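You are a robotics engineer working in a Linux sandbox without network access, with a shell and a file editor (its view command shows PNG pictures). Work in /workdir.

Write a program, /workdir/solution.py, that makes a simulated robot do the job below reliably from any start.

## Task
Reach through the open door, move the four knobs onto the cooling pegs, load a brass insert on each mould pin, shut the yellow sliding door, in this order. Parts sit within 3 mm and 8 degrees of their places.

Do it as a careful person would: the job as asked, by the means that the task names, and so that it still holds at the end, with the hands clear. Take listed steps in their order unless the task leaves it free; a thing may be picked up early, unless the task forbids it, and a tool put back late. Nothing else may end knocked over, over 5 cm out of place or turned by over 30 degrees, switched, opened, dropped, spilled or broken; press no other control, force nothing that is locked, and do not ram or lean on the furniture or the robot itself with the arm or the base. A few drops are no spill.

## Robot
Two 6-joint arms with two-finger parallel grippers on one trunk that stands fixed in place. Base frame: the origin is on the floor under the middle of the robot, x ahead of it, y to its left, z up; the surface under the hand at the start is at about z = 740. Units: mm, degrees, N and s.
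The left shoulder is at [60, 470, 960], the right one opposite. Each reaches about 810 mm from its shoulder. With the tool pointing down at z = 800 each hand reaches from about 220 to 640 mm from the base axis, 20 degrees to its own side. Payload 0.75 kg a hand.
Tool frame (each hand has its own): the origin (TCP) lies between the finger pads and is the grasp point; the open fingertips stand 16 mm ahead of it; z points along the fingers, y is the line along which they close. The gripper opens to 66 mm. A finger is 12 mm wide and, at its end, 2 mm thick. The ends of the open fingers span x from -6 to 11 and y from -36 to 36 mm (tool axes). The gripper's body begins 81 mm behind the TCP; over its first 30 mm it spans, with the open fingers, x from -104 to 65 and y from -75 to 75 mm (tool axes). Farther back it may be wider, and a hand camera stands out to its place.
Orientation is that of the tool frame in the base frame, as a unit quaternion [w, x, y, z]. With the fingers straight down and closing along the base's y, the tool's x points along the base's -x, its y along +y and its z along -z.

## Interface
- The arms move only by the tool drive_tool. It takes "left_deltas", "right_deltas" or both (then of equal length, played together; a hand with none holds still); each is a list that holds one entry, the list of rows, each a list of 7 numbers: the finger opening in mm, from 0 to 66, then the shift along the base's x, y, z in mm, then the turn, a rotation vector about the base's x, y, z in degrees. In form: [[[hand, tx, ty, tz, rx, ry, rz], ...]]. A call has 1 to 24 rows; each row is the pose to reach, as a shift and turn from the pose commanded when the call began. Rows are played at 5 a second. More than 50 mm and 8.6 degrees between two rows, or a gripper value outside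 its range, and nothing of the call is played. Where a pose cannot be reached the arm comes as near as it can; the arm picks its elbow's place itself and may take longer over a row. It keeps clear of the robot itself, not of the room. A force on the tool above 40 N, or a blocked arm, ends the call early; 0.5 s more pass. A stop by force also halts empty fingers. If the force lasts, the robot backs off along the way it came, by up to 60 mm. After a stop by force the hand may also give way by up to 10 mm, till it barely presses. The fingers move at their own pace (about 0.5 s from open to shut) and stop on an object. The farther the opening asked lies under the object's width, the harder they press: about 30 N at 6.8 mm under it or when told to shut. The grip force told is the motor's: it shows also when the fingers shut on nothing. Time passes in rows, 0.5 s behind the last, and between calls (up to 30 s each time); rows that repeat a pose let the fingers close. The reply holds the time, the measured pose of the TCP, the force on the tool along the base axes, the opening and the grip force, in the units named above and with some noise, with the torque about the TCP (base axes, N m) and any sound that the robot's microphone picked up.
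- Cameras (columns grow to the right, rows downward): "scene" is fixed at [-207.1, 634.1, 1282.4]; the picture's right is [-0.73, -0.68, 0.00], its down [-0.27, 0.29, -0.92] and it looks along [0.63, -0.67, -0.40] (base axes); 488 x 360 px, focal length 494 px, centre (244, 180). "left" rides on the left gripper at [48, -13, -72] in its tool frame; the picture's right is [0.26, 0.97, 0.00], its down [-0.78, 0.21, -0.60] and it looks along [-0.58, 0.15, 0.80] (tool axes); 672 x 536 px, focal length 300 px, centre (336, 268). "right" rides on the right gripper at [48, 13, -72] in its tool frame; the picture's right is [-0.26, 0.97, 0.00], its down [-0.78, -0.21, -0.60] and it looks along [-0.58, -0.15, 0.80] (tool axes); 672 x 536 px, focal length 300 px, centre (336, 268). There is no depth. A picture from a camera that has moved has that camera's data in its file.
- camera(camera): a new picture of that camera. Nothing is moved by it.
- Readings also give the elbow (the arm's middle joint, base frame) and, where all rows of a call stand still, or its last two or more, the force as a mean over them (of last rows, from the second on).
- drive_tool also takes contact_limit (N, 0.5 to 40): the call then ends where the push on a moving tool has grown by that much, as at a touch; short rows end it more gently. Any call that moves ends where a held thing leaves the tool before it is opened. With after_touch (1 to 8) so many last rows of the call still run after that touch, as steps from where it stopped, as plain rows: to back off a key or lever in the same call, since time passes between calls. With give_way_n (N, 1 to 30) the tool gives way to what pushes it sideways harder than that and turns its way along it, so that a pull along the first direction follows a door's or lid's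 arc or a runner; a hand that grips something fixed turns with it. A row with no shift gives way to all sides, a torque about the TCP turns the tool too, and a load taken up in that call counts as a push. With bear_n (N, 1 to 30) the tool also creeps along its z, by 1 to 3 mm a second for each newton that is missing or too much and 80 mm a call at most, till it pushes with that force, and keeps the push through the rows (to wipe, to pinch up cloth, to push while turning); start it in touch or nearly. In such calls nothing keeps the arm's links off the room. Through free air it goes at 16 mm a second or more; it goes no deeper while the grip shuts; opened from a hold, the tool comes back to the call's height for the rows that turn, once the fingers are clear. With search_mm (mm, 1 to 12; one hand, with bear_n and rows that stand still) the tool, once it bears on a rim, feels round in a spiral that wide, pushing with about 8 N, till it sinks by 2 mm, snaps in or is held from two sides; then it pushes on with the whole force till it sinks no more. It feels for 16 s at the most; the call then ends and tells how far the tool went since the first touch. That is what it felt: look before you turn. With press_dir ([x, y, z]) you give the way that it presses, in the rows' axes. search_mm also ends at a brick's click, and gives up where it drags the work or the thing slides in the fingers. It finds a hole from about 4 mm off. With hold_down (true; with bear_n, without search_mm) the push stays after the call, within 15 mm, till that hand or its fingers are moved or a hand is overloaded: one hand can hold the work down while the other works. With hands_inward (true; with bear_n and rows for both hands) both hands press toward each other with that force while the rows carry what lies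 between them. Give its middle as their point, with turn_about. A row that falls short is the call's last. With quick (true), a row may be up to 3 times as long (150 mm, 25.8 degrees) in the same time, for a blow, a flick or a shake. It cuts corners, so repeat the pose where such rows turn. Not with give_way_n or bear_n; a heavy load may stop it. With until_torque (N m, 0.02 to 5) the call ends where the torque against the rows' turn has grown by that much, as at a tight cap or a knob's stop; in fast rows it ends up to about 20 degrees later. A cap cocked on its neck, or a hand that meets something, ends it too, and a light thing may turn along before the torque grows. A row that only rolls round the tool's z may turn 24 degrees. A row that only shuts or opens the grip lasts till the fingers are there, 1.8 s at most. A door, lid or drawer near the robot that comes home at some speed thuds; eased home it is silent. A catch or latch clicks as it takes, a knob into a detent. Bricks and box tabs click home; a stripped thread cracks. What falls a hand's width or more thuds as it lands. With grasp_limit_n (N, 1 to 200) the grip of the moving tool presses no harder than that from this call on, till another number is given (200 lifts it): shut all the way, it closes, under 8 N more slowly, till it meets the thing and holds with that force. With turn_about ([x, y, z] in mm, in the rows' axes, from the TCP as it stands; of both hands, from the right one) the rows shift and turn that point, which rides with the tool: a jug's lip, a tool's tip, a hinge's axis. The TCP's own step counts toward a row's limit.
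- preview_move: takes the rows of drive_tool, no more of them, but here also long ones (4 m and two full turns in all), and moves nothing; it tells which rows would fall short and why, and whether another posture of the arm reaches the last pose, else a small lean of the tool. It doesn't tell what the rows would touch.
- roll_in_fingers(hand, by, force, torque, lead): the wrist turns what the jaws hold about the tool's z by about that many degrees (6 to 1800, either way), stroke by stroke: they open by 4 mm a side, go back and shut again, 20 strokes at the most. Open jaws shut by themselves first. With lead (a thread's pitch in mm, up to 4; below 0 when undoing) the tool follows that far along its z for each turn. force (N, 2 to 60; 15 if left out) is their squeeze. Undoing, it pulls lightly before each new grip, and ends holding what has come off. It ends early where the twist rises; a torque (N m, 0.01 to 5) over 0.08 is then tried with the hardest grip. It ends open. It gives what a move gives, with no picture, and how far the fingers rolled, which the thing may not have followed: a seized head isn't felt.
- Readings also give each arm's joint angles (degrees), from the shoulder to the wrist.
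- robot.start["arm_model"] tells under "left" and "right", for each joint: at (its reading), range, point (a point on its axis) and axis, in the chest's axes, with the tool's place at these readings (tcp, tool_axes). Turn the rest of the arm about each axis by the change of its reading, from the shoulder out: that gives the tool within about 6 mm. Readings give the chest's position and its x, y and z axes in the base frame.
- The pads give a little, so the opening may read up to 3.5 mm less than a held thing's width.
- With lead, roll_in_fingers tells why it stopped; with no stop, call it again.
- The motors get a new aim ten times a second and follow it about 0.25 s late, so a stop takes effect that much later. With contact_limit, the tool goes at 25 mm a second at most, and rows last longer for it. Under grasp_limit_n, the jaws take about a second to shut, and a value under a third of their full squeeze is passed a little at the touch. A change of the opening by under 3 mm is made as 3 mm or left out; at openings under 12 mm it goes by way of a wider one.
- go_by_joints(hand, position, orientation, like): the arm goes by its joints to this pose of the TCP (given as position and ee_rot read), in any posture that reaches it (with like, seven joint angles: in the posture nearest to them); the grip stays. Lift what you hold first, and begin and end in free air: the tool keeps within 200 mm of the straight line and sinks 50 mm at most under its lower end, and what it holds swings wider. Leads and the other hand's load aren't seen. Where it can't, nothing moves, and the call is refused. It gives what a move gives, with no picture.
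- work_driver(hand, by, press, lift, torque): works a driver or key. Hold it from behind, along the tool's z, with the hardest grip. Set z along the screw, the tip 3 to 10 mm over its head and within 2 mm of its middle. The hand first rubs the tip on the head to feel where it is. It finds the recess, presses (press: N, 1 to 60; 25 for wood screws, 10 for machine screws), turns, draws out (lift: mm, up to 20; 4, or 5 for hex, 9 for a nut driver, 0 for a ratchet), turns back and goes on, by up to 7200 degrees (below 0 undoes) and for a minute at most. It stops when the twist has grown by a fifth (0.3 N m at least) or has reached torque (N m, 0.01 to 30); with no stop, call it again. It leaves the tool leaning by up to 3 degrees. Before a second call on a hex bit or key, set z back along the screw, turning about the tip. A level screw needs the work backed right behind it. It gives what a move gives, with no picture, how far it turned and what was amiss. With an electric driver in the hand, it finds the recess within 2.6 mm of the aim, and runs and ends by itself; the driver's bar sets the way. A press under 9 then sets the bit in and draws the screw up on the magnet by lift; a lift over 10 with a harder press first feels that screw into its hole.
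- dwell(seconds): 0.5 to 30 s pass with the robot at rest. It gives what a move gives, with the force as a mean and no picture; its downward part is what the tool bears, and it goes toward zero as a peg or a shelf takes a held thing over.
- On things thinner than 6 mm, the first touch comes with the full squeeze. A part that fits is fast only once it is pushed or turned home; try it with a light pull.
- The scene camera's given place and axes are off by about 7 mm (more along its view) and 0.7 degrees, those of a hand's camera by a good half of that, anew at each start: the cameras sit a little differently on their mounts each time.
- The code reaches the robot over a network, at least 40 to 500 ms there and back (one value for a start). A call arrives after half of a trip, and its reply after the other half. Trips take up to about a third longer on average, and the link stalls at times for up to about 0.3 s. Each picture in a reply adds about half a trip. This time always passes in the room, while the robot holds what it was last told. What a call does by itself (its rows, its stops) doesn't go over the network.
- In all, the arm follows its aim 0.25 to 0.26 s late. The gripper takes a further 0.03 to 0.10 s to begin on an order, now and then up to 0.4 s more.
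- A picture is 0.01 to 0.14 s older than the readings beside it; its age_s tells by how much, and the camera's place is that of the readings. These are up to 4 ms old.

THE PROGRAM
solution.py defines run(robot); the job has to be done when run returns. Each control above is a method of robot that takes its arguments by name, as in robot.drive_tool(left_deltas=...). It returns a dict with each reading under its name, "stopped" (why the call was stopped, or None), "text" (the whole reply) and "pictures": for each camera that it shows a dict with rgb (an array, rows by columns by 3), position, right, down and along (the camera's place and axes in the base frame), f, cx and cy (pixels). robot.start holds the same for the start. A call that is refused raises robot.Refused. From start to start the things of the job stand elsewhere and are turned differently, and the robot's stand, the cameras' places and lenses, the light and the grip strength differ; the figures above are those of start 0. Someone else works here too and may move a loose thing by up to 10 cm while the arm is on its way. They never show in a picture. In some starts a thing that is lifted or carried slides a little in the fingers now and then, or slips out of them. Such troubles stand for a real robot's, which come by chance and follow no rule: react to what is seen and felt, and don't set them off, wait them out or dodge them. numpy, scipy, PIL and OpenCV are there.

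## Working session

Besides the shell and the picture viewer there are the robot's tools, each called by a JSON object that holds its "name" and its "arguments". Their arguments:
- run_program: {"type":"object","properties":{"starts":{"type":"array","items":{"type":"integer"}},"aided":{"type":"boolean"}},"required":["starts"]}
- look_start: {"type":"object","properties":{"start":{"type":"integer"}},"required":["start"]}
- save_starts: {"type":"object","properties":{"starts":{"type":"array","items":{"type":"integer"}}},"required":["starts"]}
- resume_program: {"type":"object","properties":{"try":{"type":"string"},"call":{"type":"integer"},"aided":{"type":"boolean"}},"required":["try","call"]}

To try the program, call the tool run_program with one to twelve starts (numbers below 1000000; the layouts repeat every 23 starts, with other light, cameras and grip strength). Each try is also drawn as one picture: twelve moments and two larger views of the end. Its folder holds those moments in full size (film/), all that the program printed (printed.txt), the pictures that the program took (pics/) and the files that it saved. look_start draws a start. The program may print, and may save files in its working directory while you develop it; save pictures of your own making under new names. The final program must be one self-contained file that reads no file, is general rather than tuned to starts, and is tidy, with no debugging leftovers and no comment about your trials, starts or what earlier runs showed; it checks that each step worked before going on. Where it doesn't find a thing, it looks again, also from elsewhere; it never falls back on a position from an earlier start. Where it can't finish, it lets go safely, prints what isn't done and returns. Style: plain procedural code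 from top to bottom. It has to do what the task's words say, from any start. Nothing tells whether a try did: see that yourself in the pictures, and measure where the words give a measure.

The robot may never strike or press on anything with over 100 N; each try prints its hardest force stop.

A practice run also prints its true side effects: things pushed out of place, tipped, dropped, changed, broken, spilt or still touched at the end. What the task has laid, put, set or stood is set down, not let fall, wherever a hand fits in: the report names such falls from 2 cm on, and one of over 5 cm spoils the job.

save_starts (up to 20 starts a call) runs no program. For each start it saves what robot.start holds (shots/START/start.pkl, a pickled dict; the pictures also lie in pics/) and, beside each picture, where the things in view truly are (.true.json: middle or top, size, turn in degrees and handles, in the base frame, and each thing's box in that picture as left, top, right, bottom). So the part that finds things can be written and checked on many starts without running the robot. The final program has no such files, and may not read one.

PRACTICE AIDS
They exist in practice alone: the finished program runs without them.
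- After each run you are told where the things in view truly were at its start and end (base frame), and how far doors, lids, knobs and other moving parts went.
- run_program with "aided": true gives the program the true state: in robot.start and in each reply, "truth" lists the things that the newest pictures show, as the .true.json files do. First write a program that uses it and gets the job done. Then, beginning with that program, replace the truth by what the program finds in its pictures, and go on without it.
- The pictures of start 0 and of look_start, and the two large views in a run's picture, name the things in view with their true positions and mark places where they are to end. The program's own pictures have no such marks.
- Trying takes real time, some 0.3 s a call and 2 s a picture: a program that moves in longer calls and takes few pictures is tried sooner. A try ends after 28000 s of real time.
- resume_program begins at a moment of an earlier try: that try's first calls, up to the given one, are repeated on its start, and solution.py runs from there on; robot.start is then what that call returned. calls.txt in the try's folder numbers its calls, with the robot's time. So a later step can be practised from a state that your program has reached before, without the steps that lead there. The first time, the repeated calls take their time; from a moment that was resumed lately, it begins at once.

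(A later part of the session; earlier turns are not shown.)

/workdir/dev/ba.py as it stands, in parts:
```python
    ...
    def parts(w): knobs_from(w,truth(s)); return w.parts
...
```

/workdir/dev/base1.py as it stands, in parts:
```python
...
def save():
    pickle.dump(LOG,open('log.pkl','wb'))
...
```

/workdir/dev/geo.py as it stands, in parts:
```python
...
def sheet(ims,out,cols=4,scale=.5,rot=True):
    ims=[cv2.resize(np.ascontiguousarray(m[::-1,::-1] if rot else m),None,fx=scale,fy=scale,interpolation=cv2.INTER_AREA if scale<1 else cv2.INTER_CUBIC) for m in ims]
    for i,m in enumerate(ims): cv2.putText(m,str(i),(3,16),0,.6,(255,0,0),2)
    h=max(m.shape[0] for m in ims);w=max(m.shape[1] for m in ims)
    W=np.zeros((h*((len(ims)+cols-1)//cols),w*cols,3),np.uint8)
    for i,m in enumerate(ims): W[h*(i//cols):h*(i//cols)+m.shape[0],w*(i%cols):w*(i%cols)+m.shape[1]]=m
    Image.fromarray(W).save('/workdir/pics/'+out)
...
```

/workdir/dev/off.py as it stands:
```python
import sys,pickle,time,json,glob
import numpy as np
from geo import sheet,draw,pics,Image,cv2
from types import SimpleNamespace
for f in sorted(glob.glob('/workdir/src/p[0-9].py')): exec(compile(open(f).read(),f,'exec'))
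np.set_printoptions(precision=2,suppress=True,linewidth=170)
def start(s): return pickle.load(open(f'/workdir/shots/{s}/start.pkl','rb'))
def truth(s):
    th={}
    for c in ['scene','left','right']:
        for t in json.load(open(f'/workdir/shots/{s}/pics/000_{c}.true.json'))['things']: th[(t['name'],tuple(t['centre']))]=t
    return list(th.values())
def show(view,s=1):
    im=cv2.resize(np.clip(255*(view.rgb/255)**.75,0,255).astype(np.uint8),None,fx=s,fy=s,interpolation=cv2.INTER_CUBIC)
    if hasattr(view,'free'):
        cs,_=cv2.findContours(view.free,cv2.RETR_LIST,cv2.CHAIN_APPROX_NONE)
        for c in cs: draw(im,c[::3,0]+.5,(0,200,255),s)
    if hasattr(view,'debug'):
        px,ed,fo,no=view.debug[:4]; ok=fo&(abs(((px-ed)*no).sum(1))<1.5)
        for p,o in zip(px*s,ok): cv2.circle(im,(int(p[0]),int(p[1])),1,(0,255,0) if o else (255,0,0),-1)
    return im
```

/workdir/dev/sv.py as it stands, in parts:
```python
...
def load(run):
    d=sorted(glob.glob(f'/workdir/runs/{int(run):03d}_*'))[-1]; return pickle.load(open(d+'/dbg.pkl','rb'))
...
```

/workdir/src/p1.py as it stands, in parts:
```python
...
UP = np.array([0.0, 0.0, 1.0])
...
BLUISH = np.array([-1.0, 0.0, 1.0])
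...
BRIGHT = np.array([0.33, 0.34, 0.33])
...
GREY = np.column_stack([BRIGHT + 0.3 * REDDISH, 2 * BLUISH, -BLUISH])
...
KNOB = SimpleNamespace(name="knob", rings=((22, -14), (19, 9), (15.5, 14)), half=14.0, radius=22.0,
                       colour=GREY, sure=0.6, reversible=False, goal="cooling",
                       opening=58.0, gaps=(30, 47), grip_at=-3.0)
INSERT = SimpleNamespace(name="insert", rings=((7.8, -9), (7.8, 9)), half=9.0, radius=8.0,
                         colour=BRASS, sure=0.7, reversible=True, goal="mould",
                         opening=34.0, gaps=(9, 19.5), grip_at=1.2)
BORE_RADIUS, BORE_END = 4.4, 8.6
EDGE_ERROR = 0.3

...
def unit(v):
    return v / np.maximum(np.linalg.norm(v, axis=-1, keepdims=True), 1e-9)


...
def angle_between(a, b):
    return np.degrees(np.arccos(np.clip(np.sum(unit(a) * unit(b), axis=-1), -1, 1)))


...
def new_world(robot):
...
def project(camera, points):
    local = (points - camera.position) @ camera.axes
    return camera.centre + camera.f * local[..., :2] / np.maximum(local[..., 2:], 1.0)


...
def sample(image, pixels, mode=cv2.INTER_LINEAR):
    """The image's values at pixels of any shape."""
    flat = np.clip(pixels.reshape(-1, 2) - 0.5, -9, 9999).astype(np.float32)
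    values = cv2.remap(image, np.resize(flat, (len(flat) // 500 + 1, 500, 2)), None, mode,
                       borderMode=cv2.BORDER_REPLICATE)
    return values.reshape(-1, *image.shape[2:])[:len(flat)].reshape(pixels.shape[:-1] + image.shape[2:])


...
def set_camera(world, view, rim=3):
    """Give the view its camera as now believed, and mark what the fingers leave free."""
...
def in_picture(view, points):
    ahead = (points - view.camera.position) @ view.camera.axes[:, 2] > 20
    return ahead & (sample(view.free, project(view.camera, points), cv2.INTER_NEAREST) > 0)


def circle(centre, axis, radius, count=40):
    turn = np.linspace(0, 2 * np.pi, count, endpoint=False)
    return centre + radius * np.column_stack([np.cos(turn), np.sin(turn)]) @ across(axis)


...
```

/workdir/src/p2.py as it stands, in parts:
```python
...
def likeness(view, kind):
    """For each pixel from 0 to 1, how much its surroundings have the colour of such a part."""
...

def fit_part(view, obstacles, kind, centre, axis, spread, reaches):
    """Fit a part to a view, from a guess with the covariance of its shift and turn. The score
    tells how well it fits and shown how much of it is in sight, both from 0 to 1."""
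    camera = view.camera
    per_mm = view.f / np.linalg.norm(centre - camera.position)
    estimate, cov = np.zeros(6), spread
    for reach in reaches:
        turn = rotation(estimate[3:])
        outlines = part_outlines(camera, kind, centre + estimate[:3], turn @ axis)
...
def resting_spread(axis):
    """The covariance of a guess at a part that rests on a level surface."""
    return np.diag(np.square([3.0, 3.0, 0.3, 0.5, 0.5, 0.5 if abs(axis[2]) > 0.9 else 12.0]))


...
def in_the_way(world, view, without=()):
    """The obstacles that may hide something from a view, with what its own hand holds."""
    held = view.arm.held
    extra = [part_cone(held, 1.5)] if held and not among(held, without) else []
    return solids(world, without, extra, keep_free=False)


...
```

View /workdir/pics/sv.png

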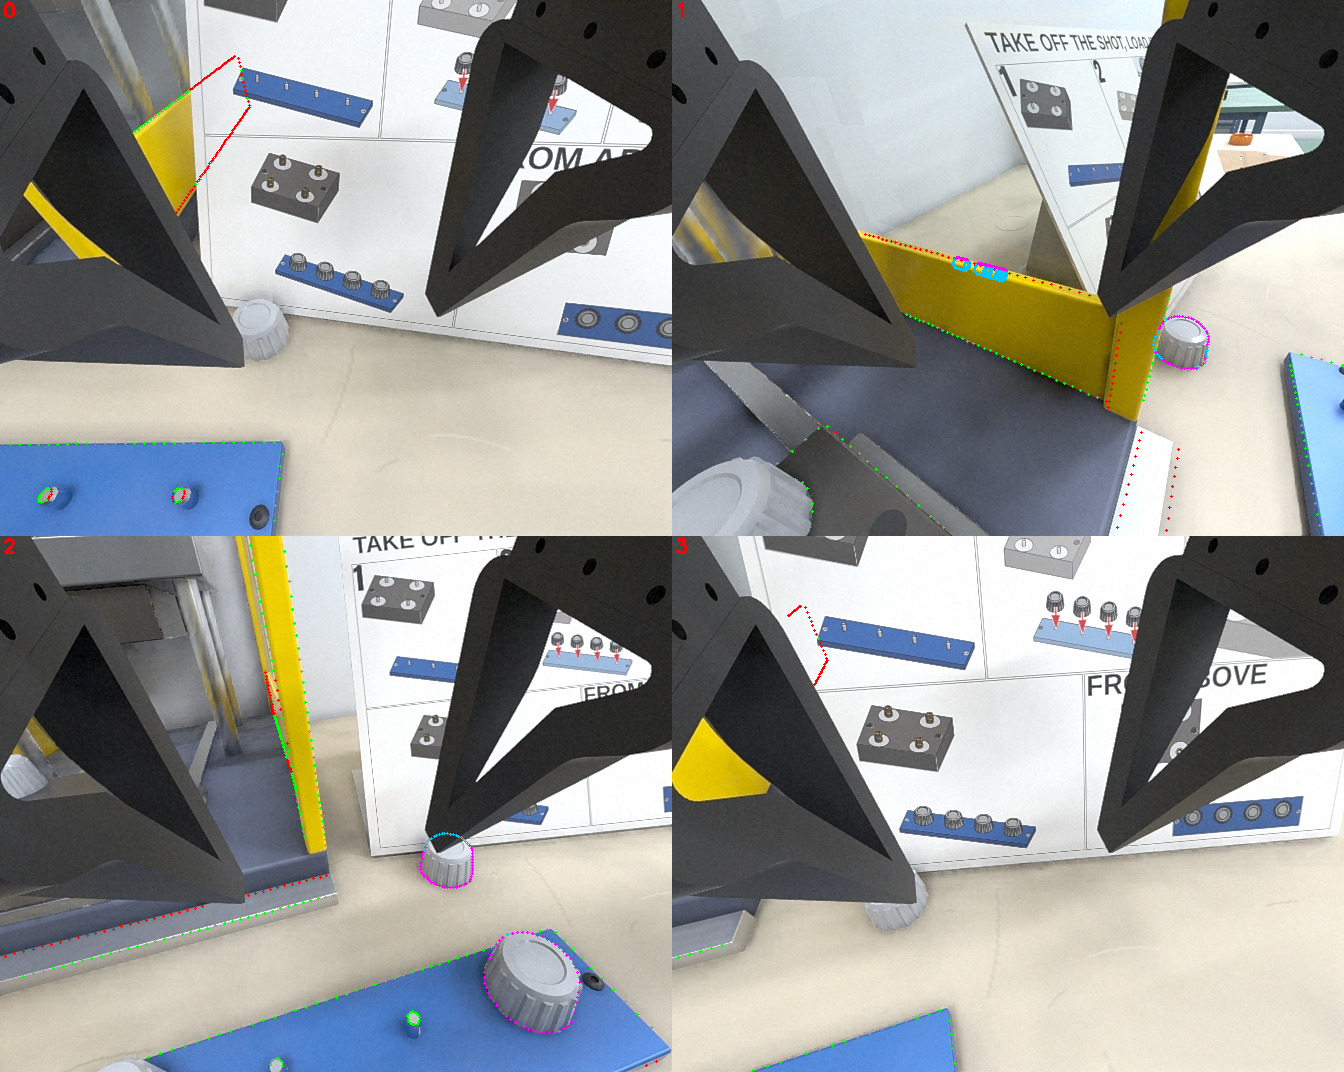

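```bash
cd /workdir/dev; cat > t29.py <<'E'
from sv import *
D=load(13)
T=[];F=[]
for i,v in enumerate(D['views']):
    for w,k,g,c,ax,sc,sh,_ in v['fits']:
        if w=='find' and k=='knob':
            tr=np.linalg.norm(c[:2]-[387,-324])<8
            if tr: print('true',i,c,np.round(ax,1),round(sc,2),round(sh,2))
            elif sc>0.35 and sh>0.6: print('     false',i,c-[472,-12,0],np.round(ax,1),round(sc,2),round(sh,2))
for i in (29,37,110):
    im=cv2.imdecode(D['views'][i]['jpg'],1)
    for p in {29:[(505,335),(520,355),(540,380),(530,300)],37:[(262,320),(268,345),(300,350),(280,285)],110:[(445,340),(470,360),(500,345)]}[i]: print(i,p,im[p[1]-2:p[1]+3,p[0]-2:p[0]+3].mean((0,1)))
E
python3 t29.py
```

```text
     false 0 [ 39.1  42.4 849. ] [-0. -0.  1.] 0.92 1.0
     false 0 [-19.7  22.6 849. ] [0. 0. 1.] 0.77 1.0
     false 0 [-46.   43.4 849. ] [-0. -0.  1.] 0.54 0.97
     false 1 [-45.6 -43.5 849. ] [ 0. -0.  1.] 0.91 0.83
     false 1 [ 37.6 -44.  849. ] [-0. -0.  1.] 0.95 1.0
     false 6 [-22.7  21.2 849. ] [-0. -0.  1.] 0.66 1.0
     false 16 [-42.9  43.7 849. ] [-0. -0.  1.] 0.55 1.0
     false 16 [-58.1  10.8 849. ] [-0.  0.  1.] 0.4 1.0
     false 16 [-43.2 -43.5 849. ] [-0. -0.  1.] 0.46 1.0
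     false 16 [-58.7 -60.2 849. ] [ 0. -0.  1.] 0.38 1.0
     false 16 [-42.9  43.7 849. ] [-0. -0.  1.] 0.55 1.0
     false 17 [-43.3  43.7 849. ] [-0. -0.  1.] 0.45 1.0
     false 17 [-43.3  43.7 849. ] [-0. -0.  1.] 0.45 1.0
     false 18 [ -87.1 -347.7  754. ] [-0. -0.  1.] 0.37 0.97
true 18 [ 384.7 -324.4  754. ] [0. 0. 1.] 0.42 0.92
true 18 [ 384.8 -324.6  754. ] [-0.  0.  1.] 0.43 0.92
     false 18 [ -87.8 -348.4  754. ] [-0.  0.  1.] 0.38 1.0
     false 19 [-43.4  42.9 849. ] [-0. -0.  1.] 0.54 0.7
     false 19 [-43.5  43.  849. ] [-0.  0.  1.] 0.54 0.7
     false 19 [-58.6  35.4 855. ] [-0.5  0.9 -0.1] 0.36 0.83
     false 20 [ -44.2 -268.5  760. ] [ 0.1  1.  -0.1] 0.53 0.63
     false 20 [ -59.4 -329.9  754. ] [0. 0. 1.] 0.39 0.83
     false 20 [ -21.8 -379.3  760. ] [ 0.5  0.8 -0.1] 0.48 0.67
     false 23 [-214.6  147.5  772. ] [-0.9 -0.4 -0.1] 0.4 1.0
     false 23 [-78.5 159.3 774. ] [-0.9  0.5 -0.1] 0.43 0.77
     false 24 [-208.   199.9  772. ] [ 1.  -0.  -0.1] 0.41 0.7
     false 24 [-243.7  224.4  760. ] [-1.   0.1 -0.1] 0.36 0.68
     false 24 [-207.9  117.   772. ] [ 1.  -0.  -0.1] 0.42 0.65
     false 25 [-211.6  164.6  772. ] [-1.  -0.  -0.1] 0.37 1.0
     false 27 [-42.5 -43.9 849. ] [-0. -0.  1.] 0.42 1.0
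     false 27 [-42.6  43.1 849. ] [ 0. -0.  1.] 0.45 0.63
     false 27 [-42.5  43.2 849. ] [ 0. -0.  1.] 0.44 0.63
     false 27 [ 18.9  23.  855. ] [ 0.8 -0.6 -0.1] 0.46 1.0
     false 27 [-154.3  121.8  760. ] [ 1.  -0.  -0.1] 0.37 1.0
     false 28 [-42.2  43.6 849. ] [-0. -0.  1.] 0.45 1.0
     false 28 [-47.   22.3 849. ] [0. 0. 1.] 0.39 1.0
     false 28 [ 49.8  66.2 855. ] [-0.9  0.5 -0.1] 0.38 0.67
     false 28 [-58.7 152.1 799.7] [-1.   0.  -0.1] 0.39 1.0
     false 28 [ 92.7 139.6 799.7] [-0.9  0.5 -0.1] 0.36 0.65
     false 29 [ -86.  -348.1  754. ] [ 0. -0.  1.] 0.4 1.0
true 29 [ 388.3 -324.4  754. ] [-0. -0.  1.] 0.48 0.87
     false 29 [ -86.  -348.2  754. ] [ 0. -0.  1.] 0.4 1.0
     false 29 [ -82.1 -298.4  760. ] [-1.  -0.1 -0.1] 0.4 1.0
     false 30 [-56.4 126.9 799.7] [ 0.5  0.9 -0.1] 0.36 1.0
     false 30 [-53.9  25.5 855. ] [-0.9  0.5 -0.1] 0.36 0.67
     false 30 [-49.7 124.6 799.7] [-0.8  0.5 -0.1] 0.35 1.0
true 31 [ 386.4 -323.4  754. ] [-0. -0.  1.] 0.64 0.68
     false 32 [ 84.9 138.8 799.7] [-0.9  0.4 -0.1] 0.38 0.65
     false 34 [-213.4  185.7  772. ] [ 0.8  0.5 -0.1] 0.47 0.78
     false 34 [-215.9   66.2  772. ] [-1.  -0.1 -0.1] 0.44 1.0
     false 35 [-227.5  160.2  760. ] [-1.  -0.  -0.1] 0.39 0.73
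     false 38 [-42.3 -43.8 849. ] [-0. -0.  1.] 0.41 1.0
     false 38 [-42.8  43.2 849. ] [0. 0. 1.] 0.44 0.67
     false 38 [-42.4  43.4 849. ] [ 0. -0.  1.] 0.44 0.67
     false 38 [ 21.4  25.3 855. ] [ 0.8 -0.5 -0.1] 0.49 1.0
     false 38 [-63.8   6.8 855. ] [-0.8  0.5 -0.1] 0.37 0.68
     false 39 [-42.3  43.7 849. ] [-0. -0.  1.] 0.47 1.0
     false 39 [206.9 147.7 799.7] [-0.9  0.5 -0.1] 0.38 1.0
     false 40 [ -86.9 -347.4  754. ] [ 0. -0.  1.] 0.36 0.93
true 40 [ 388.8 -323.8  754. ] [-0. -0.  1.] 0.45 0.78
     false 40 [ -87.4 -347.9  754. ] [0. 0. 1.] 0.35 0.97
     false 42 [ -64.9 -335.4  754. ] [ 0. -0.  1.] 0.35 1.0
     false 42 [ -66.1 -337.9  754. ] [0. 0. 1.] 0.42 1.0
     false 43 [206.1 136.8 799.7] [ 0.5 -0.8 -0.1] 0.36 0.62
     false 45 [-114.9  202.   760. ] [ 0.4 -0.9 -0.1] 0.44 0.65
     false 46 [-228.  161.  760.] [-1.  -0.  -0.1] 0.38 0.82
     false 47 [-157.2  162.   760. ] [-0.1 -1.  -0.1] 0.35 0.73
     false 49 [-42.  -43.5 849. ] [-0. -0.  1.] 0.42 1.0
     false 49 [ 26.5  35.2 855. ] [-0.8  0.6 -0.1] 0.54 1.0
     false 50 [-46.4  31.3 849. ] [-0. -0.  1.] 0.54 0.85
     false 50 [-46.4  31.3 849. ] [-0. -0.  1.] 0.54 0.85
true 51 [ 388.3 -324.1  754. ] [-0. -0.  1.] 0.47 0.78
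     false 51 [ -85.8 -332.9  760. ] [-1.  -0.1 -0.1] 0.43 1.0
     false 52 [-49.4 134.3 793.7] [-0. -0.  1.] 0.41 0.9
     false 52 [-192.4   81.   772. ] [-1.   0.  -0.1] 0.52 0.72
     false 52 [-192.7  182.5  772. ] [-1.   0.  -0.1] 0.51 0.73
     false 52 [-197.7  211.9  766. ] [0. 0. 1.] 0.52 0.63
     false 52 [-49.5 134.3 793.7] [-0. -0.  1.] 0.41 0.9
     false 52 [-192.5  133.1  772. ] [-1.   0.  -0.1] 0.47 0.68
     false 52 [-192.4  157.5  772. ] [-1.   0.  -0.1] 0.53 0.72
     false 53 [ -65.9 -338.1  754. ] [0. 0. 1.] 0.42 1.0
     false 54 [ 84.6 139.5 799.7] [-0.9  0.4 -0.1] 0.36 0.65
     false 56 [-213.2  187.5  772. ] [ 0.8  0.5 -0.1] 0.48 0.75
     false 56 [-215.6   66.   772. ] [-1.  -0.1 -0.1] 0.45 1.0
     false 58 [-200.2  -60.3  772. ] [-0.   1.  -0.1] 0.44 1.0
     false 60 [-42.4 -43.1 849. ] [-0. -0.  1.] 0.42 1.0
     false 60 [ 17.8  27.1 855. ] [ 0.8 -0.6 -0.1] 0.45 1.0
     false 60 [-42.4 -43.1 849. ] [-0. -0.  1.] 0.42 1.0
     false 61 [-42.8  44.1 849. ] [-0. -0.  1.] 0.5 1.0
     false 61 [-47.8 151.1 793.7] [-0.  0.  1.] 0.41 0.65
     false 61 [199.8 139.2 799.7] [-0.5  0.8 -0.1] 0.38 1.0
     false 62 [ -88.1 -347.1  754. ] [-0. -0.  1.] 0.36 1.0
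     false 62 [ -89.5 -347.7  754. ] [0. 0. 1.] 0.39 1.0
true 62 [ 384.8 -323.8  754. ] [0. 0. 1.] 0.39 1.0
     false 63 [-42.5  43.9 849. ] [-0. -0.  1.] 0.37 1.0
     false 63 [-162.5   74.7  760. ] [-1.  -0.  -0.1] 0.37 0.77
     false 63 [-42.5  43.9 849. ] [-0. -0.  1.] 0.37 1.0
     false 64 [ -12.1 -409.3  754. ] [-0.  0.  1.] 0.37 0.87
     false 64 [ -57.3 -329.7  754. ] [0. 0. 1.] 0.42 0.8
     false 64 [ -42.6 -268.3  760. ] [ 0.   1.  -0.1] 0.46 0.65
     false 64 [  -9.4 -391.5  754. ] [ 0. -0.  1.] 0.49 0.65
     false 68 [-198.1  219.2  766. ] [-0. -0.  1.] 0.35 0.85
     false 71 [-42.6 -43.4 849. ] [-0. -0.  1.] 0.45 1.0
     false 71 [ 27.1  33.2 855. ] [ 0.8 -0.6 -0.1] 0.6 1.0
     false 71 [-62.  -51.6 849. ] [-0.  0.  1.] 0.35 1.0
     false 72 [-47.1  31.4 849. ] [-0.  0.  1.] 0.53 0.87
     false 72 [192.4 156.5 799.7] [-0.5  0.8 -0.1] 0.37 1.0
     false 72 [-47.1  31.4 849. ] [-0. -0.  1.] 0.53 0.87
true 73 [ 385.9 -317.3  760. ] [-1.   0.  -0.1] 0.33 1.0
true 73 [ 384.6 -324.5  754. ] [-0.  0.  1.] 0.41 0.97
     false 74 [-50.4 134.8 793.7] [ 0. -0.  1.] 0.4 0.9
     false 74 [-198.5  212.1  766. ] [0. 0. 1.] 0.54 0.63
     false 74 [-50.5 134.7 793.7] [ 0. -0.  1.] 0.39 0.9
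     false 74 [-193.5  170.7  772. ] [-1.   0.  -0.1] 0.46 0.73
     false 74 [-193.5  127.1  772. ] [-1.   0.  -0.1] 0.52 0.67
     false 74 [-193.9  184.6  772. ] [-1.   0.  -0.1] 0.46 0.75
     false 74 [-193.4  155.2  772. ] [-1.   0.  -0.1] 0.52 0.72
     false 76 [ 59.3  66.5 855. ] [-0.9  0.4 -0.1] 0.36 0.62
     false 76 [ 87.5 140.1 799.7] [-0.9  0.4 -0.1] 0.36 0.65
     false 78 [-209.9  183.2  772. ] [ 0.9  0.5 -0.1] 0.45 1.0
     false 78 [-211.1  197.7  766. ] [ 0. -0. -1.] 0.48 1.0
     false 78 [-211.   152.4  772. ] [-1.  -0.2 -0.1] 0.42 1.0
     false 79 [-209.2  200.4  772. ] [ 1.   0.  -0.1] 0.41 0.72
     false 80 [-212.6  164.4  772. ] [-1.  -0.  -0.1] 0.38 1.0
     false 82 [-43.1 -43.4 849. ] [-0. -0.  1.] 0.41 1.0
     false 82 [-43.7  43.4 849.1] [0. 0. 1.] 0.45 0.67
     false 82 [-43.6  43.6 849. ] [ 0. -0.  1.] 0.45 0.67
     false 82 [ 18.1 -52.6 855. ] [-0.1  1.  -0.1] 0.44 1.0
     false 82 [-43.1 -43.4 849. ] [-0. -0.  1.] 0.41 1.0
     false 83 [-43.2  43.9 849. ] [-0. -0.  1.] 0.48 1.0
     false 83 [200.3 138.6 799.7] [-0.5  0.8 -0.1] 0.4 1.0
     false 85 [-52.7 134.4 793.7] [ 0. -0.  1.] 0.38 1.0
     false 85 [-50.6 134.4 793.7] [ 0. -0.  1.] 0.41 0.9
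     false 85 [-198.8   72.9  766. ] [0. 0. 1.] 0.4 0.72
     false 85 [-50.6 134.5 793.7] [ 0. -0.  1.] 0.41 0.9
     false 86 [-60.4 138.3 793.7] [-0.  0.  1.] 0.37 0.75
     false 87 [116.9 -70.4 804.5] [-0.   1.  -0.1] 0.35 1.0
     false 89 [-213.2  149.6  772. ] [-1.  -0.1 -0.1] 0.46 1.0
     false 92 [ -48.9 -360.4  754. ] [ 0. -0.  1.] 0.45 0.68
true 92 [ 385.9 -323.2  754. ] [-0.  0.  1.] 0.55 0.67
     false 97 [ 178.  -153.5  799.7] [-0.5  0.9 -0.1] 0.38 0.87
true 100 [ 386.6 -326.2  754. ] [-0. -0.  1.] 0.4 0.45
     false 101 [138.6  68.4 798.5] [0. 0. 1.] 0.4 0.65
     false 103 [ 41.5  43.  849. ] [-0. -0.  1.] 0.82 1.0
     false 103 [ 41.1 -43.8 849. ] [-0.  0.  1.] 0.46 1.0
     false 103 [ 41.1 -43.8 849. ] [-0.  0.  1.] 0.46 1.0
     false 104 [ 41.3 -44.2 849. ] [-0. -0.  1.] 0.51 1.0
     false 104 [-42.4  43.6 849. ] [-0. -0.  1.] 0.38 0.83
     false 104 [ 41.2 -44.1 849. ] [-0. -0.  1.] 0.51 1.0
     false 107 [ 41.7 -44.  849. ] [-0. -0.  1.] 0.43 0.98
     false 107 [-42.4 -43.6 849. ] [ 0. -0.  1.] 0.43 1.0
     false 108 [-42.1  43.5 849. ] [-0. -0.  1.] 0.38 1.0
     false 108 [-42.2  43.6 849. ] [-0. -0.  1.] 0.38 1.0
     false 109 [-201.8  210.9  772. ] [-0.9  0.5 -0.1] 0.43 0.77
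     false 109 [-207.6  163.7  772. ] [ 1.  -0.  -0.1] 0.44 1.0
true 110 [ 386.6 -324.1  754. ] [-0. -0.  1.] 0.62 0.73
     false 110 [ -42.1 -274.1  760. ] [-0.2 -1.  -0.1] 0.4 1.0
29 (505, 335) [63.8 64.7 64.9]
29 (520, 355) [57.2 58.2 58.7]
29 (540, 380) [60.3 60.7 61.6]
29 (530, 300) [21.9 20.4 18.3]
37 (262, 320) [218.8 221.  222.8]
37 (268, 345) [213.5 217.  217.6]
37 (300, 350) [205.4 208.2 207.8]
37 (280, 285) [226.9 230.8 231.8]
110 (445, 340) [66.1 71.  80.9]
110 (470, 360) [ 96.8  98.5 101.9]
110 (500, 345) [90.7 92.2 96.5]
```

```bash
cd /workdir/dev; cat > t30.py <<'E'
from sv import *
D=load(13)
ims=[]
for i in (29,37,110,18):
    im=cv2.imdecode(D['views'][i]['jpg'],1); print(im.shape, D['views'][i]['f'])
    f=[f for f in D['views'][i]['fits'] if f[1]=='knob' and np.linalg.norm(f[3][:2]-[387,-324])<8]
    c=f[0][7][0].mean(0).astype(int) if f else np.array([262,330]); print(i,c,im[c[1],c[0]],im[c[1]+40,c[0]+20])
    ims.append(cv2.resize(cv2.getRectSubPix(im,(134,107),tuple(map(float,c))),None,fx=5,fy=5,interpolation=cv2.INTER_CUBIC))
sheet(ims,'sv.png',cols=2,scale=1)
E
python3 t30.py; grep -n "def sheet" -A14 geo.py
```

```text
(536, 672, 3) 300.1
29 [161 193] [128 127 127] [116  92   3]
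(536, 672, 3) 300.1
37 [262 330] [220 224 227] [206 208 211]
(536, 672, 3) 300.1
110 [224 210] [148 153 161] [15 15 13]
(536, 672, 3) 300.1
18 [166 191] [109 110 106] [109  88   1]
23:def sheet(ims,out,cols=4,scale=.5,rot=True):
24-    ims=[cv2.resize(np.ascontiguousarray(m[::-1,::-1] if rot else m),None,fx=scale,fy=scale,interpolation=cv2.INTER_AREA if scale<1 else cv2.INTER_CUBIC) for m in ims]
25-    for i,m in enumerate(ims): cv2.putText(m,str(i),(3,16),0,.6,(255,0,0),2)
26-    h=max(m.shape[0] for m in ims);w=max(m.shape[1] for m in ims)
27-    W=np.zeros((h*((len(ims)+cols-1)//cols),w*cols,3),np.uint8)
28-    for i,m in enumerate(ims): W[h*(i//cols):h*(i//cols)+m.shape[0],w*(i%cols):w*(i%cols)+m.shape[1]]=m
29-    Image.fromarray(W).save('/workdir/pics/'+out)
30-def segs(c,minlen=25):
31-    g=cv2.cvtColor(c['rgb'],cv2.COLOR_RGB2GRAY); g=(255*(g/255.)**.6).astype(np.uint8)
32-    L=cv2.createLineSegmentDetector().detect(g)[0].reshape(-1,2,2).astype(float)+0.5
33-    return L[np.linalg.norm(L[:,0]-L[:,1],axis=1)>minlen]
34-def manh(c):
35-    L=segs(c); ln=np.linalg.norm(L[:,0]-L[:,1],axis=1)
36-    d=ray(c,L); n=np.cross(d[:,0],d[:,1]); n/=np.linalg.norm(n,axis=1)[:,None]
37-    rng=np.random.default_rng(0); W=rng.uniform(-6,6,(20000,3)); Rs=Rot.from_rotvec(W,degrees=True).as_matrix()
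```

View /workdir/pics/sv.png

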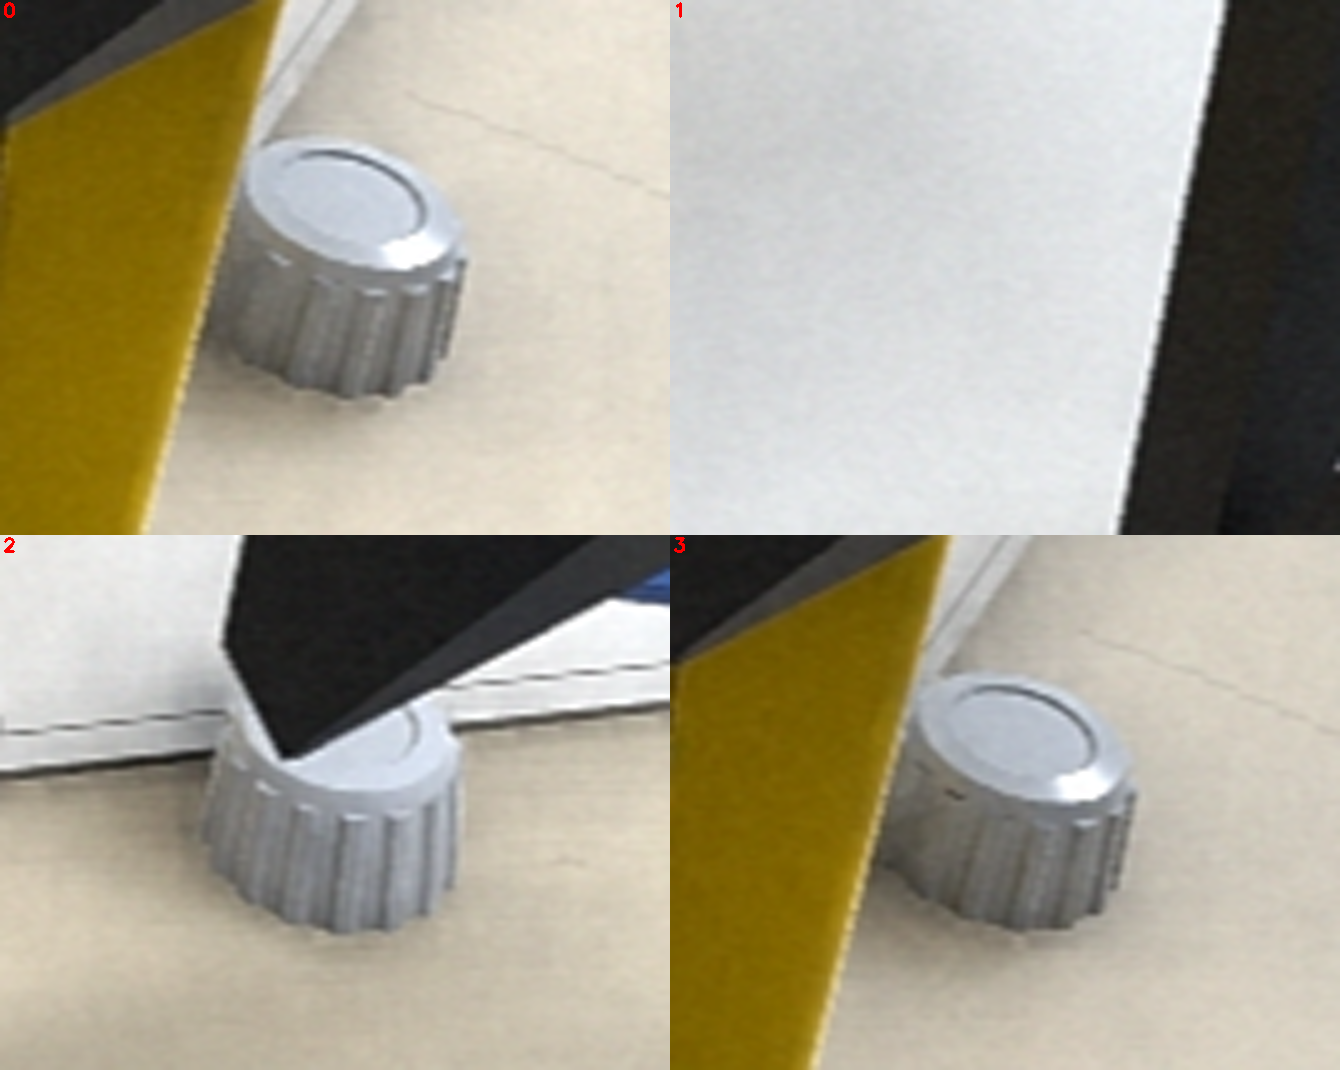

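```bash
cd /workdir/dev; cat > lv.py <<'E'
# logged views as live objects
from off import *
from sv import load
def live(D,i,w=None):
    v=D['views'][i]
    if w is None: w=new_world(SimpleNamespace(start=D['start']))
    w.state=v['state'].copy(); w.cov=v['cov'].copy(); arm=w.arms[v['arm']=='right']; arm.q=v['q']; arm.gap=v['gap']
    raw=cv2.imdecode(v['jpg'],1)
    view=SimpleNamespace(arm=arm,q=v['q'],gap=v['gap'],f=v['f'],centre=v['centre'],rgb=cv2.GaussianBlur(raw.astype(np.float32),(0,0),0.7))
    w.parts=[]
    for a in w.arms: a.held=None
    for k,c,ax,h in v['parts']:
        p=SimpleNamespace(kind=KNOB if k=='knob' else INSERT,centre=c.copy(),axis=ax.copy(),doubt=0,distance=np.inf,view=None); w.parts.append(p)
        if h and v['grip'] is not None: arm.held=p; arm.grip=v['grip']
    set_camera(w,view); view.likeness={kind.name: likeness(view, kind) for kind in (KNOB, INSERT)}
    return w,view,v
def truths(w,v,name):
    th=v['truth'] or []; door=[t for t in th if 'door' in t['name']]
    return [(np.array(t['centre'],float),t) for t in th if name in t['name']]
E
cat > t31.py <<'E'
from lv import *
D=load(13)
def prof(view,c,ax,n=360):
    hs=np.array([-10,-6.5,-3,0.5,4.]); rs=22-3*(hs+14)/23-0.5
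    pts=np.array([circle(c+h*ax,ax,r,n) for h,r in zip(hs,rs)])
    nor=unit(unit(pts[2]-c+3*ax)+0.13*ax); facing=(nor*unit(view.camera.position-pts[2])).sum(1)
    ok=(facing>0.2)&in_picture(view,pts).all(0)
    g=np.log(sample(view.rgb,project(view.camera,pts))@BRIGHT+10).mean(0)
    return g,ok
for i in (0,1,29,110,18,31,103):
    w,view,v=live(D,i)
    for f in v['fits']:
        if f[1]=='knob' and (f[5]>0.75 or np.linalg.norm(f[3][:2]-[387,-324])<8):
            g,ok=prof(view,f[3],f[4]); g=np.where(ok,g-g[ok].mean(),0); a=np.abs(np.fft.rfft(g))/ok.sum()
            k=10+np.argsort(-a[10:])[:4]; print(i,ok.sum(),k,np.round(a[k],3))
E
python3 t31.py
```

```text
0 154 [14 15 11 16] [0. 0. 0. 0.]
0 152 [15 14 16 12] [0. 0. 0. 0.]
1 128 [15 14 16 13] [0. 0. 0. 0.]
1 154 [15 16 14 13] [0. 0. 0. 0.]
29 153 [16 15 17 11] [0. 0. 0. 0.]
110 152 [15 14 16 12] [0. 0. 0. 0.]
18 153 [15 16 18 17] [0. 0. 0. 0.]
18 153 [15 16 14 17] [0. 0. 0. 0.]
31 148 [15 14 16 17] [0. 0. 0. 0.]
103 142 [13 14 17 15] [0. 0. 0. 0.]
```

```bash
cd /workdir/dev; cat > t31.py <<'E'
from lv import *
def fluting(view,obstacles,c,ax,N=15):
    wall=np.array([circle(c+h*ax,ax,19.7-0.13*h,8*N) for h in (-10,-6.5,-3,0.5,4.)])
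    facing=np.sum((unit(wall[2]-c+3*ax)+0.13*ax)*unit(view.camera.position-wall[2]),1)
    weight=np.clip(facing/0.3,0,1)*in_picture(view,wall).all(0)
    g=np.log(sample(view.rgb,project(view.camera,wall))@BRIGHT+10).mean(0)
    g=g-np.mean([np.roll(g,k) for k in range(-4,4)],0)
    g=np.clip(g,-.15,.15)*weight
    amp=np.abs(np.fft.rfft(g))[[N-1,N,N+1]]/max(weight.sum(),30)
    corr=g@np.roll(g,8)/(g@g+1e-3*30)
    corr2=(g@np.roll(g,8)+g@np.roll(g,16)-g@np.roll(g,4)-g@np.roll(g,12))/(g@g+1e-3*30)/4
    return amp[1],corr,corr2,weight.sum()
R=[]
for run in (11,12,13):
  D=load(run); w=None
  for i,v in enumerate(D['views']):
    if not v['truth'] or not any(f[1]=='knob' for f in v['fits']): continue
    w,view,v=live(D,i,w); T=truths(w,v,'knob')
    for f in v['fits']:
        if f[1]=='knob' and f[6]>0.6 and f[5]>0.25 and f[0]!='held':
            d=min([np.linalg.norm(t[0]-f[3]-[3,2,0]) for t in T],default=99)
            if run==13 and i>17: d=min(d,np.linalg.norm(f[3][:2]-[387,-324]))
            if 6<d<14 or (d<6 and f[4][2]<.9): continue
            R.append((d<6,f[5],*fluting(view,None,f[3],f[4]),np.linalg.norm(f[3]-view.camera.position),angle_between(view.camera.position-f[3],UP),run,i,d))
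R=np.array(R,float); np.save('R31.npy',R)
np.set_printoptions(precision=3)
for lab in (1,0):
    r=R[R[:,0]==lab]; print(lab,len(r)); print(np.percentile(r[:,1:6],[0,2,10,50,90,98,100],axis=0))
r=R[R[:,0]==1]; print(r[np.argsort(r[:,4])[:25]])
r=R[R[:,0]==0]; print(r[np.argsort(-r[:,4])[:15]])
E
python3 t31.py
```

```text
1 133
[[ 0.351  0.001  0.115  0.025 21.933]
 [ 0.418  0.002  0.153  0.037 38.337]
 [ 0.539  0.007  0.235  0.107 44.429]
 [ 0.79   0.023  0.466  0.387 50.667]
 [ 0.903  0.041  0.682  0.568 53.626]
 [ 0.939  0.046  0.742  0.653 54.234]
 [ 0.951  0.061  0.746  0.672 54.324]]
0 349
[[ 0.251  0.    -0.384 -0.119  2.282]
 [ 0.254  0.    -0.213 -0.069 19.583]
 [ 0.261  0.001 -0.113 -0.032 34.767]
 [ 0.327  0.004 -0.     0.003 51.491]
 [ 0.461  0.014  0.09   0.113 53.922]
 [ 0.541  0.022  0.165  0.175 54.288]
 [ 0.598  0.03   0.323  0.302 54.439]]
[[  1.      0.708   0.007   0.16    0.025  44.331 127.887  28.996  12.     16.      1.135]
 [  1.      0.735   0.005   0.216   0.03   46.241 128.594  33.973  13.     13.      1.651]
 [  1.      0.882   0.004   0.221   0.035  52.202 250.922  39.658  13.     56.      0.775]
 [  1.      0.832   0.003   0.208   0.039  51.997 245.868  38.436  13.     78.      1.181]
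 [  1.      0.87    0.001   0.152   0.042  52.164 250.57   39.315  13.     23.      0.655]
 [  1.      0.868   0.004   0.15    0.052  52.174 251.006  39.259  13.     89.      1.106]
 [  1.      0.787   0.001   0.237   0.059  46.476 205.295  21.586  12.     28.      1.809]
 [  1.      0.891   0.002   0.243   0.063  52.48  234.25   63.649  13.     71.      1.31 ]
 [  1.      0.858   0.004   0.282   0.082  52.239 219.756  60.981  13.     13.      1.708]
 [  1.      0.66    0.008   0.222   0.095  45.843 115.767  37.194  11.     14.      4.472]
 [  1.      0.854   0.005   0.222   0.099  52.055 208.687  59.62   13.     15.      1.719]
 [  1.      0.88    0.008   0.235   0.1    52.284 253.013  40.228  13.     67.      0.338]
 [  1.      0.749   0.011   0.115   0.106  42.999  95.218  35.863  12.     17.      1.143]
 [  1.      0.792   0.005   0.235   0.107  50.607 232.842  27.063  12.     29.      1.901]
 [  1.      0.915   0.004   0.269   0.111  51.921 230.455  41.419  13.     50.      0.806]
 [  1.      0.887   0.006   0.244   0.123  53.066 279.223  62.336  13.     16.      0.936]
 [  1.      0.904   0.005   0.292   0.132  51.903 231.365  41.05   13.     17.      1.069]
 [  1.      0.904   0.004   0.277   0.136  51.904 230.206  41.304  13.     72.      0.949]
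 [  1.      0.877   0.009   0.233   0.136  52.271 252.278  40.219  13.     34.      0.538]
 [  1.      0.423   0.013   0.154   0.145  46.131  90.667  54.477  13.      8.      3.754]
 [  1.      0.888   0.008   0.294   0.152  52.512 238.272  50.021  13.    104.      0.375]
 [  1.      0.723   0.018   0.225   0.171  40.432  89.834  32.193  11.     17.      3.051]
 [  1.      0.861   0.012   0.275   0.192  50.975 236.399  32.345  13.     45.      0.286]
 [  1.      0.793   0.015   0.207   0.192  44.511  94.709  41.21   13.     14.      2.029]
 [  1.      0.859   0.011   0.362   0.205  50.96  200.899  39.449  13.     28.      0.23 ]]
[[  0.      0.3     0.026   0.323   0.302  49.896 176.425  60.533  13.     27.    105.024]
 [  0.      0.267   0.017   0.165   0.22   54.028 405.638  61.933  13.     86.    258.571]
 [  0.      0.277   0.03    0.3     0.217  50.402 179.864  40.483  13.     35.    246.433]
 [  0.      0.302   0.021   0.16    0.202  51.731 374.221  60.597  13.     92.    204.773]
 [  0.      0.295   0.011   0.173   0.194  53.58  318.494  53.188  13.     86.    155.229]
 [  0.      0.288   0.026   0.258   0.191  50.542 184.831  40.234  13.     46.    247.044]
 [  0.      0.29    0.017   0.139   0.177  50.976 226.496  50.327  13.     68.    270.47 ]
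 [  0.      0.518   0.017   0.155   0.175  51.05  269.4    51.931  13.     74.    212.182]
 [  0.      0.345   0.015   0.113   0.168  54.076 399.285  62.044  13.     56.    232.617]
 [  0.      0.259   0.009   0.124   0.165  53.914 385.98   61.874  13.     20.    148.949]
 [  0.      0.4     0.017   0.081   0.16   54.056 406.933  62.502  13.     23.    233.529]
 [  0.      0.52    0.014   0.084   0.16   51.297 292.037  55.333  13.     74.    240.278]
 [  0.      0.299   0.009   0.126   0.157  53.943 387.908  61.333  13.     64.    151.039]
 [  0.      0.53    0.012   0.127   0.156  51.368 292.04   55.787  13.     52.    242.536]
 [  0.      0.317   0.021   0.187   0.154  39.619 407.213  55.236  13.     28.    293.929]]
```

```bash
cd /workdir; python3 - <<'E'
p=open('src/p2.py').read()
p=p.replace('''def fit_part(view''','''def fluting(view, centre, axis):
    """From -1 to 1, how well the brightness round the wall of a knob repeats from flute to flute."""
    wall = np.array([circle(centre + h * axis, axis, 19.7 - 0.13 * h, 8 * FLUTES) for h in (-10, -6, -2, 2, 5)])
    facing = np.sum(unit(wall[2] - centre + 4.6 * axis) * unit(view.camera.position - wall[2]), axis=1)
    shade = np.log(sample(view.rgb, project(view.camera, wall)) @ BRIGHT + 10).mean(0)
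    ripple = np.clip(shade - np.mean([np.roll(shade, k) for k in range(-4, 4)], axis=0), -0.15, 0.15)
    ripple *= np.clip(facing / 0.3, 0, 1) * in_picture(view, wall).all(0)
    return ripple @ np.roll(ripple, 8) / (ripple @ ripple + SOFT)


def fit_part(view''')
open('src/p2.py','w').write(p)
p=open('src/p1.py').read()
p=p.replace("EDGE_ERROR = 0.3","FLUTES = 15\nSOFT = 0.03\nEDGE_ERROR = 0.3")
open('src/p1.py','w').write(p)
E
cd dev; cat > t32.py <<'E'
import lv; from lv import *
import off
G=fit_part.__globals__
C=[]
for run in (11,12,13):
  D=load(run); w=None
  for i,v in enumerate(D['views']):
    if not v['truth'] or not any(f[1]=='knob' for f in v['fits']): continue
    w,view,v=live(D,i,w); T=truths(w,v,'knob')
    for f in v['fits']:
        if f[1]=='knob' and f[6]>0.6 and f[5]>0.25 and f[0]!='held':
            d=min([np.linalg.norm(t[0]-f[3]-[3,2,0]) for t in T],default=99)
            if run==13 and i>17: d=min(d,np.linalg.norm(f[3][:2]-[387,-324]))
            if 6<d<14 or (d<6 and f[4][2]<.9): continue
            row=[d<6,f[5]]
            ob=in_the_way(w,view,['pins']+[p for p in w.parts if np.linalg.norm(p.centre-f[3])<8])
            for col in (1.5*BLUISH-0.5*BRIGHT, 2*BLUISH-0.7*BRIGHT):
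                KNOB.colour=np.column_stack([GREY,col]); g=fit_part(view,ob,KNOB,f[3],f[4],resting_spread(f[4]),(1.5,1.0)); row.append(g.score)
            for N,S in ((14,.03),(15,.03),(16,.03),(15,.01),(15,.003)):
                G['FLUTES']=N; G['SOFT']=S; row.append(fluting(view,g.centre,g.axis))
            C.append(row+[run,i,*f[3]])
R=np.array(C,float); np.save('R32.npy',R); np.set_printoptions(precision=2)
for lab in (1,0):
    r=R[R[:,0]==lab]; print(lab,len(r)); print(np.percentile(r[:,1:9],[0,2,10,50,90,98,100],axis=0))
for a in (1,2,3):
  for b in (5,7,8):
    for k in (0.5,1.0):
        s=R[:,a]+k*R[:,b]; print(a,b,k,np.sort(s[R[:,0]==1])[:6],np.sort(s[R[:,0]==0])[-6:])
E
python3 t32.py
```

```text
1 133
[[0.35 0.43 0.45 0.01 0.09 0.13 0.13 0.15]
 [0.42 0.5  0.52 0.03 0.15 0.17 0.24 0.29]
 [0.54 0.6  0.63 0.11 0.24 0.25 0.33 0.37]
 [0.79 0.8  0.8  0.34 0.48 0.47 0.56 0.6 ]
 [0.9  0.9  0.9  0.54 0.68 0.69 0.74 0.77]
 [0.94 0.94 0.94 0.59 0.74 0.75 0.8  0.82]
 [0.95 0.96 0.96 0.61 0.75 0.76 0.81 0.83]]
0 349
[[ 0.25  0.2   0.21 -0.38 -0.4  -0.44 -0.45 -0.5 ]
 [ 0.25  0.25  0.25 -0.27 -0.23 -0.23 -0.3  -0.38]
 [ 0.26  0.27  0.28 -0.14 -0.13 -0.11 -0.17 -0.19]
 [ 0.33  0.35  0.36 -0.    0.    0.    0.    0.  ]
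 [ 0.46  0.49  0.48  0.1   0.12  0.12  0.15  0.17]
 [ 0.54  0.55  0.55  0.18  0.18  0.21  0.22  0.29]
 [ 0.6   0.6   0.61  0.29  0.36  0.35  0.4   0.44]]
1 5 0.5 [0.49 0.59 0.6  0.61 0.64 0.64] [0.58 0.59 0.6  0.62 0.64 0.64]
1 5 1.0 [0.56 0.8  0.82 0.84 0.84 0.85] [0.63 0.66 0.67 0.71 0.73 0.73]
1 7 0.5 [0.5  0.62 0.62 0.63 0.67 0.68] [0.59 0.59 0.61 0.63 0.65 0.65]
1 7 1.0 [0.58 0.85 0.86 0.88 0.89 0.9 ] [0.68 0.7  0.7  0.73 0.76 0.76]
1 8 0.5 [0.51 0.63 0.63 0.64 0.68 0.69] [0.59 0.59 0.62 0.64 0.66 0.66]
1 8 1.0 [0.59 0.88 0.88 0.9  0.91 0.92] [0.72 0.73 0.74 0.75 0.77 0.77]
2 5 0.5 [0.5  0.71 0.71 0.73 0.76 0.77] [0.59 0.6  0.6  0.62 0.64 0.64]
2 5 1.0 [0.57 0.89 0.89 0.91 0.92 0.93] [0.66 0.66 0.68 0.71 0.73 0.74]
2 7 0.5 [0.51 0.74 0.74 0.75 0.79 0.81] [0.6  0.61 0.62 0.63 0.65 0.65]
2 7 1.0 [0.59 0.93 0.97 0.97 0.97 1.01] [0.7  0.7  0.73 0.74 0.76 0.76]
2 8 0.5 [0.52 0.75 0.75 0.75 0.8  0.82] [0.61 0.62 0.64 0.64 0.66 0.66]
2 8 1.0 [0.6  0.95 0.99 0.99 1.02 1.04] [0.71 0.73 0.75 0.77 0.77 0.79]
3 5 0.5 [0.52 0.71 0.75 0.77 0.77 0.8 ] [0.6  0.61 0.61 0.62 0.64 0.64]
3 5 1.0 [0.58 0.89 0.89 0.92 0.96 0.96] [0.67 0.67 0.68 0.71 0.73 0.74]
3 7 0.5 [0.53 0.74 0.78 0.79 0.79 0.84] [0.61 0.61 0.62 0.63 0.65 0.65]
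3 7 1.0 [0.61 0.93 0.97 1.01 1.01 1.02] [0.71 0.71 0.73 0.74 0.76 0.76]
3 8 0.5 [0.53 0.75 0.79 0.8  0.8  0.85] [0.62 0.63 0.64 0.64 0.66 0.66]
3 8 1.0 [0.62 0.95 1.02 1.03 1.04 1.04] [0.72 0.73 0.75 0.77 0.77 0.79]
```

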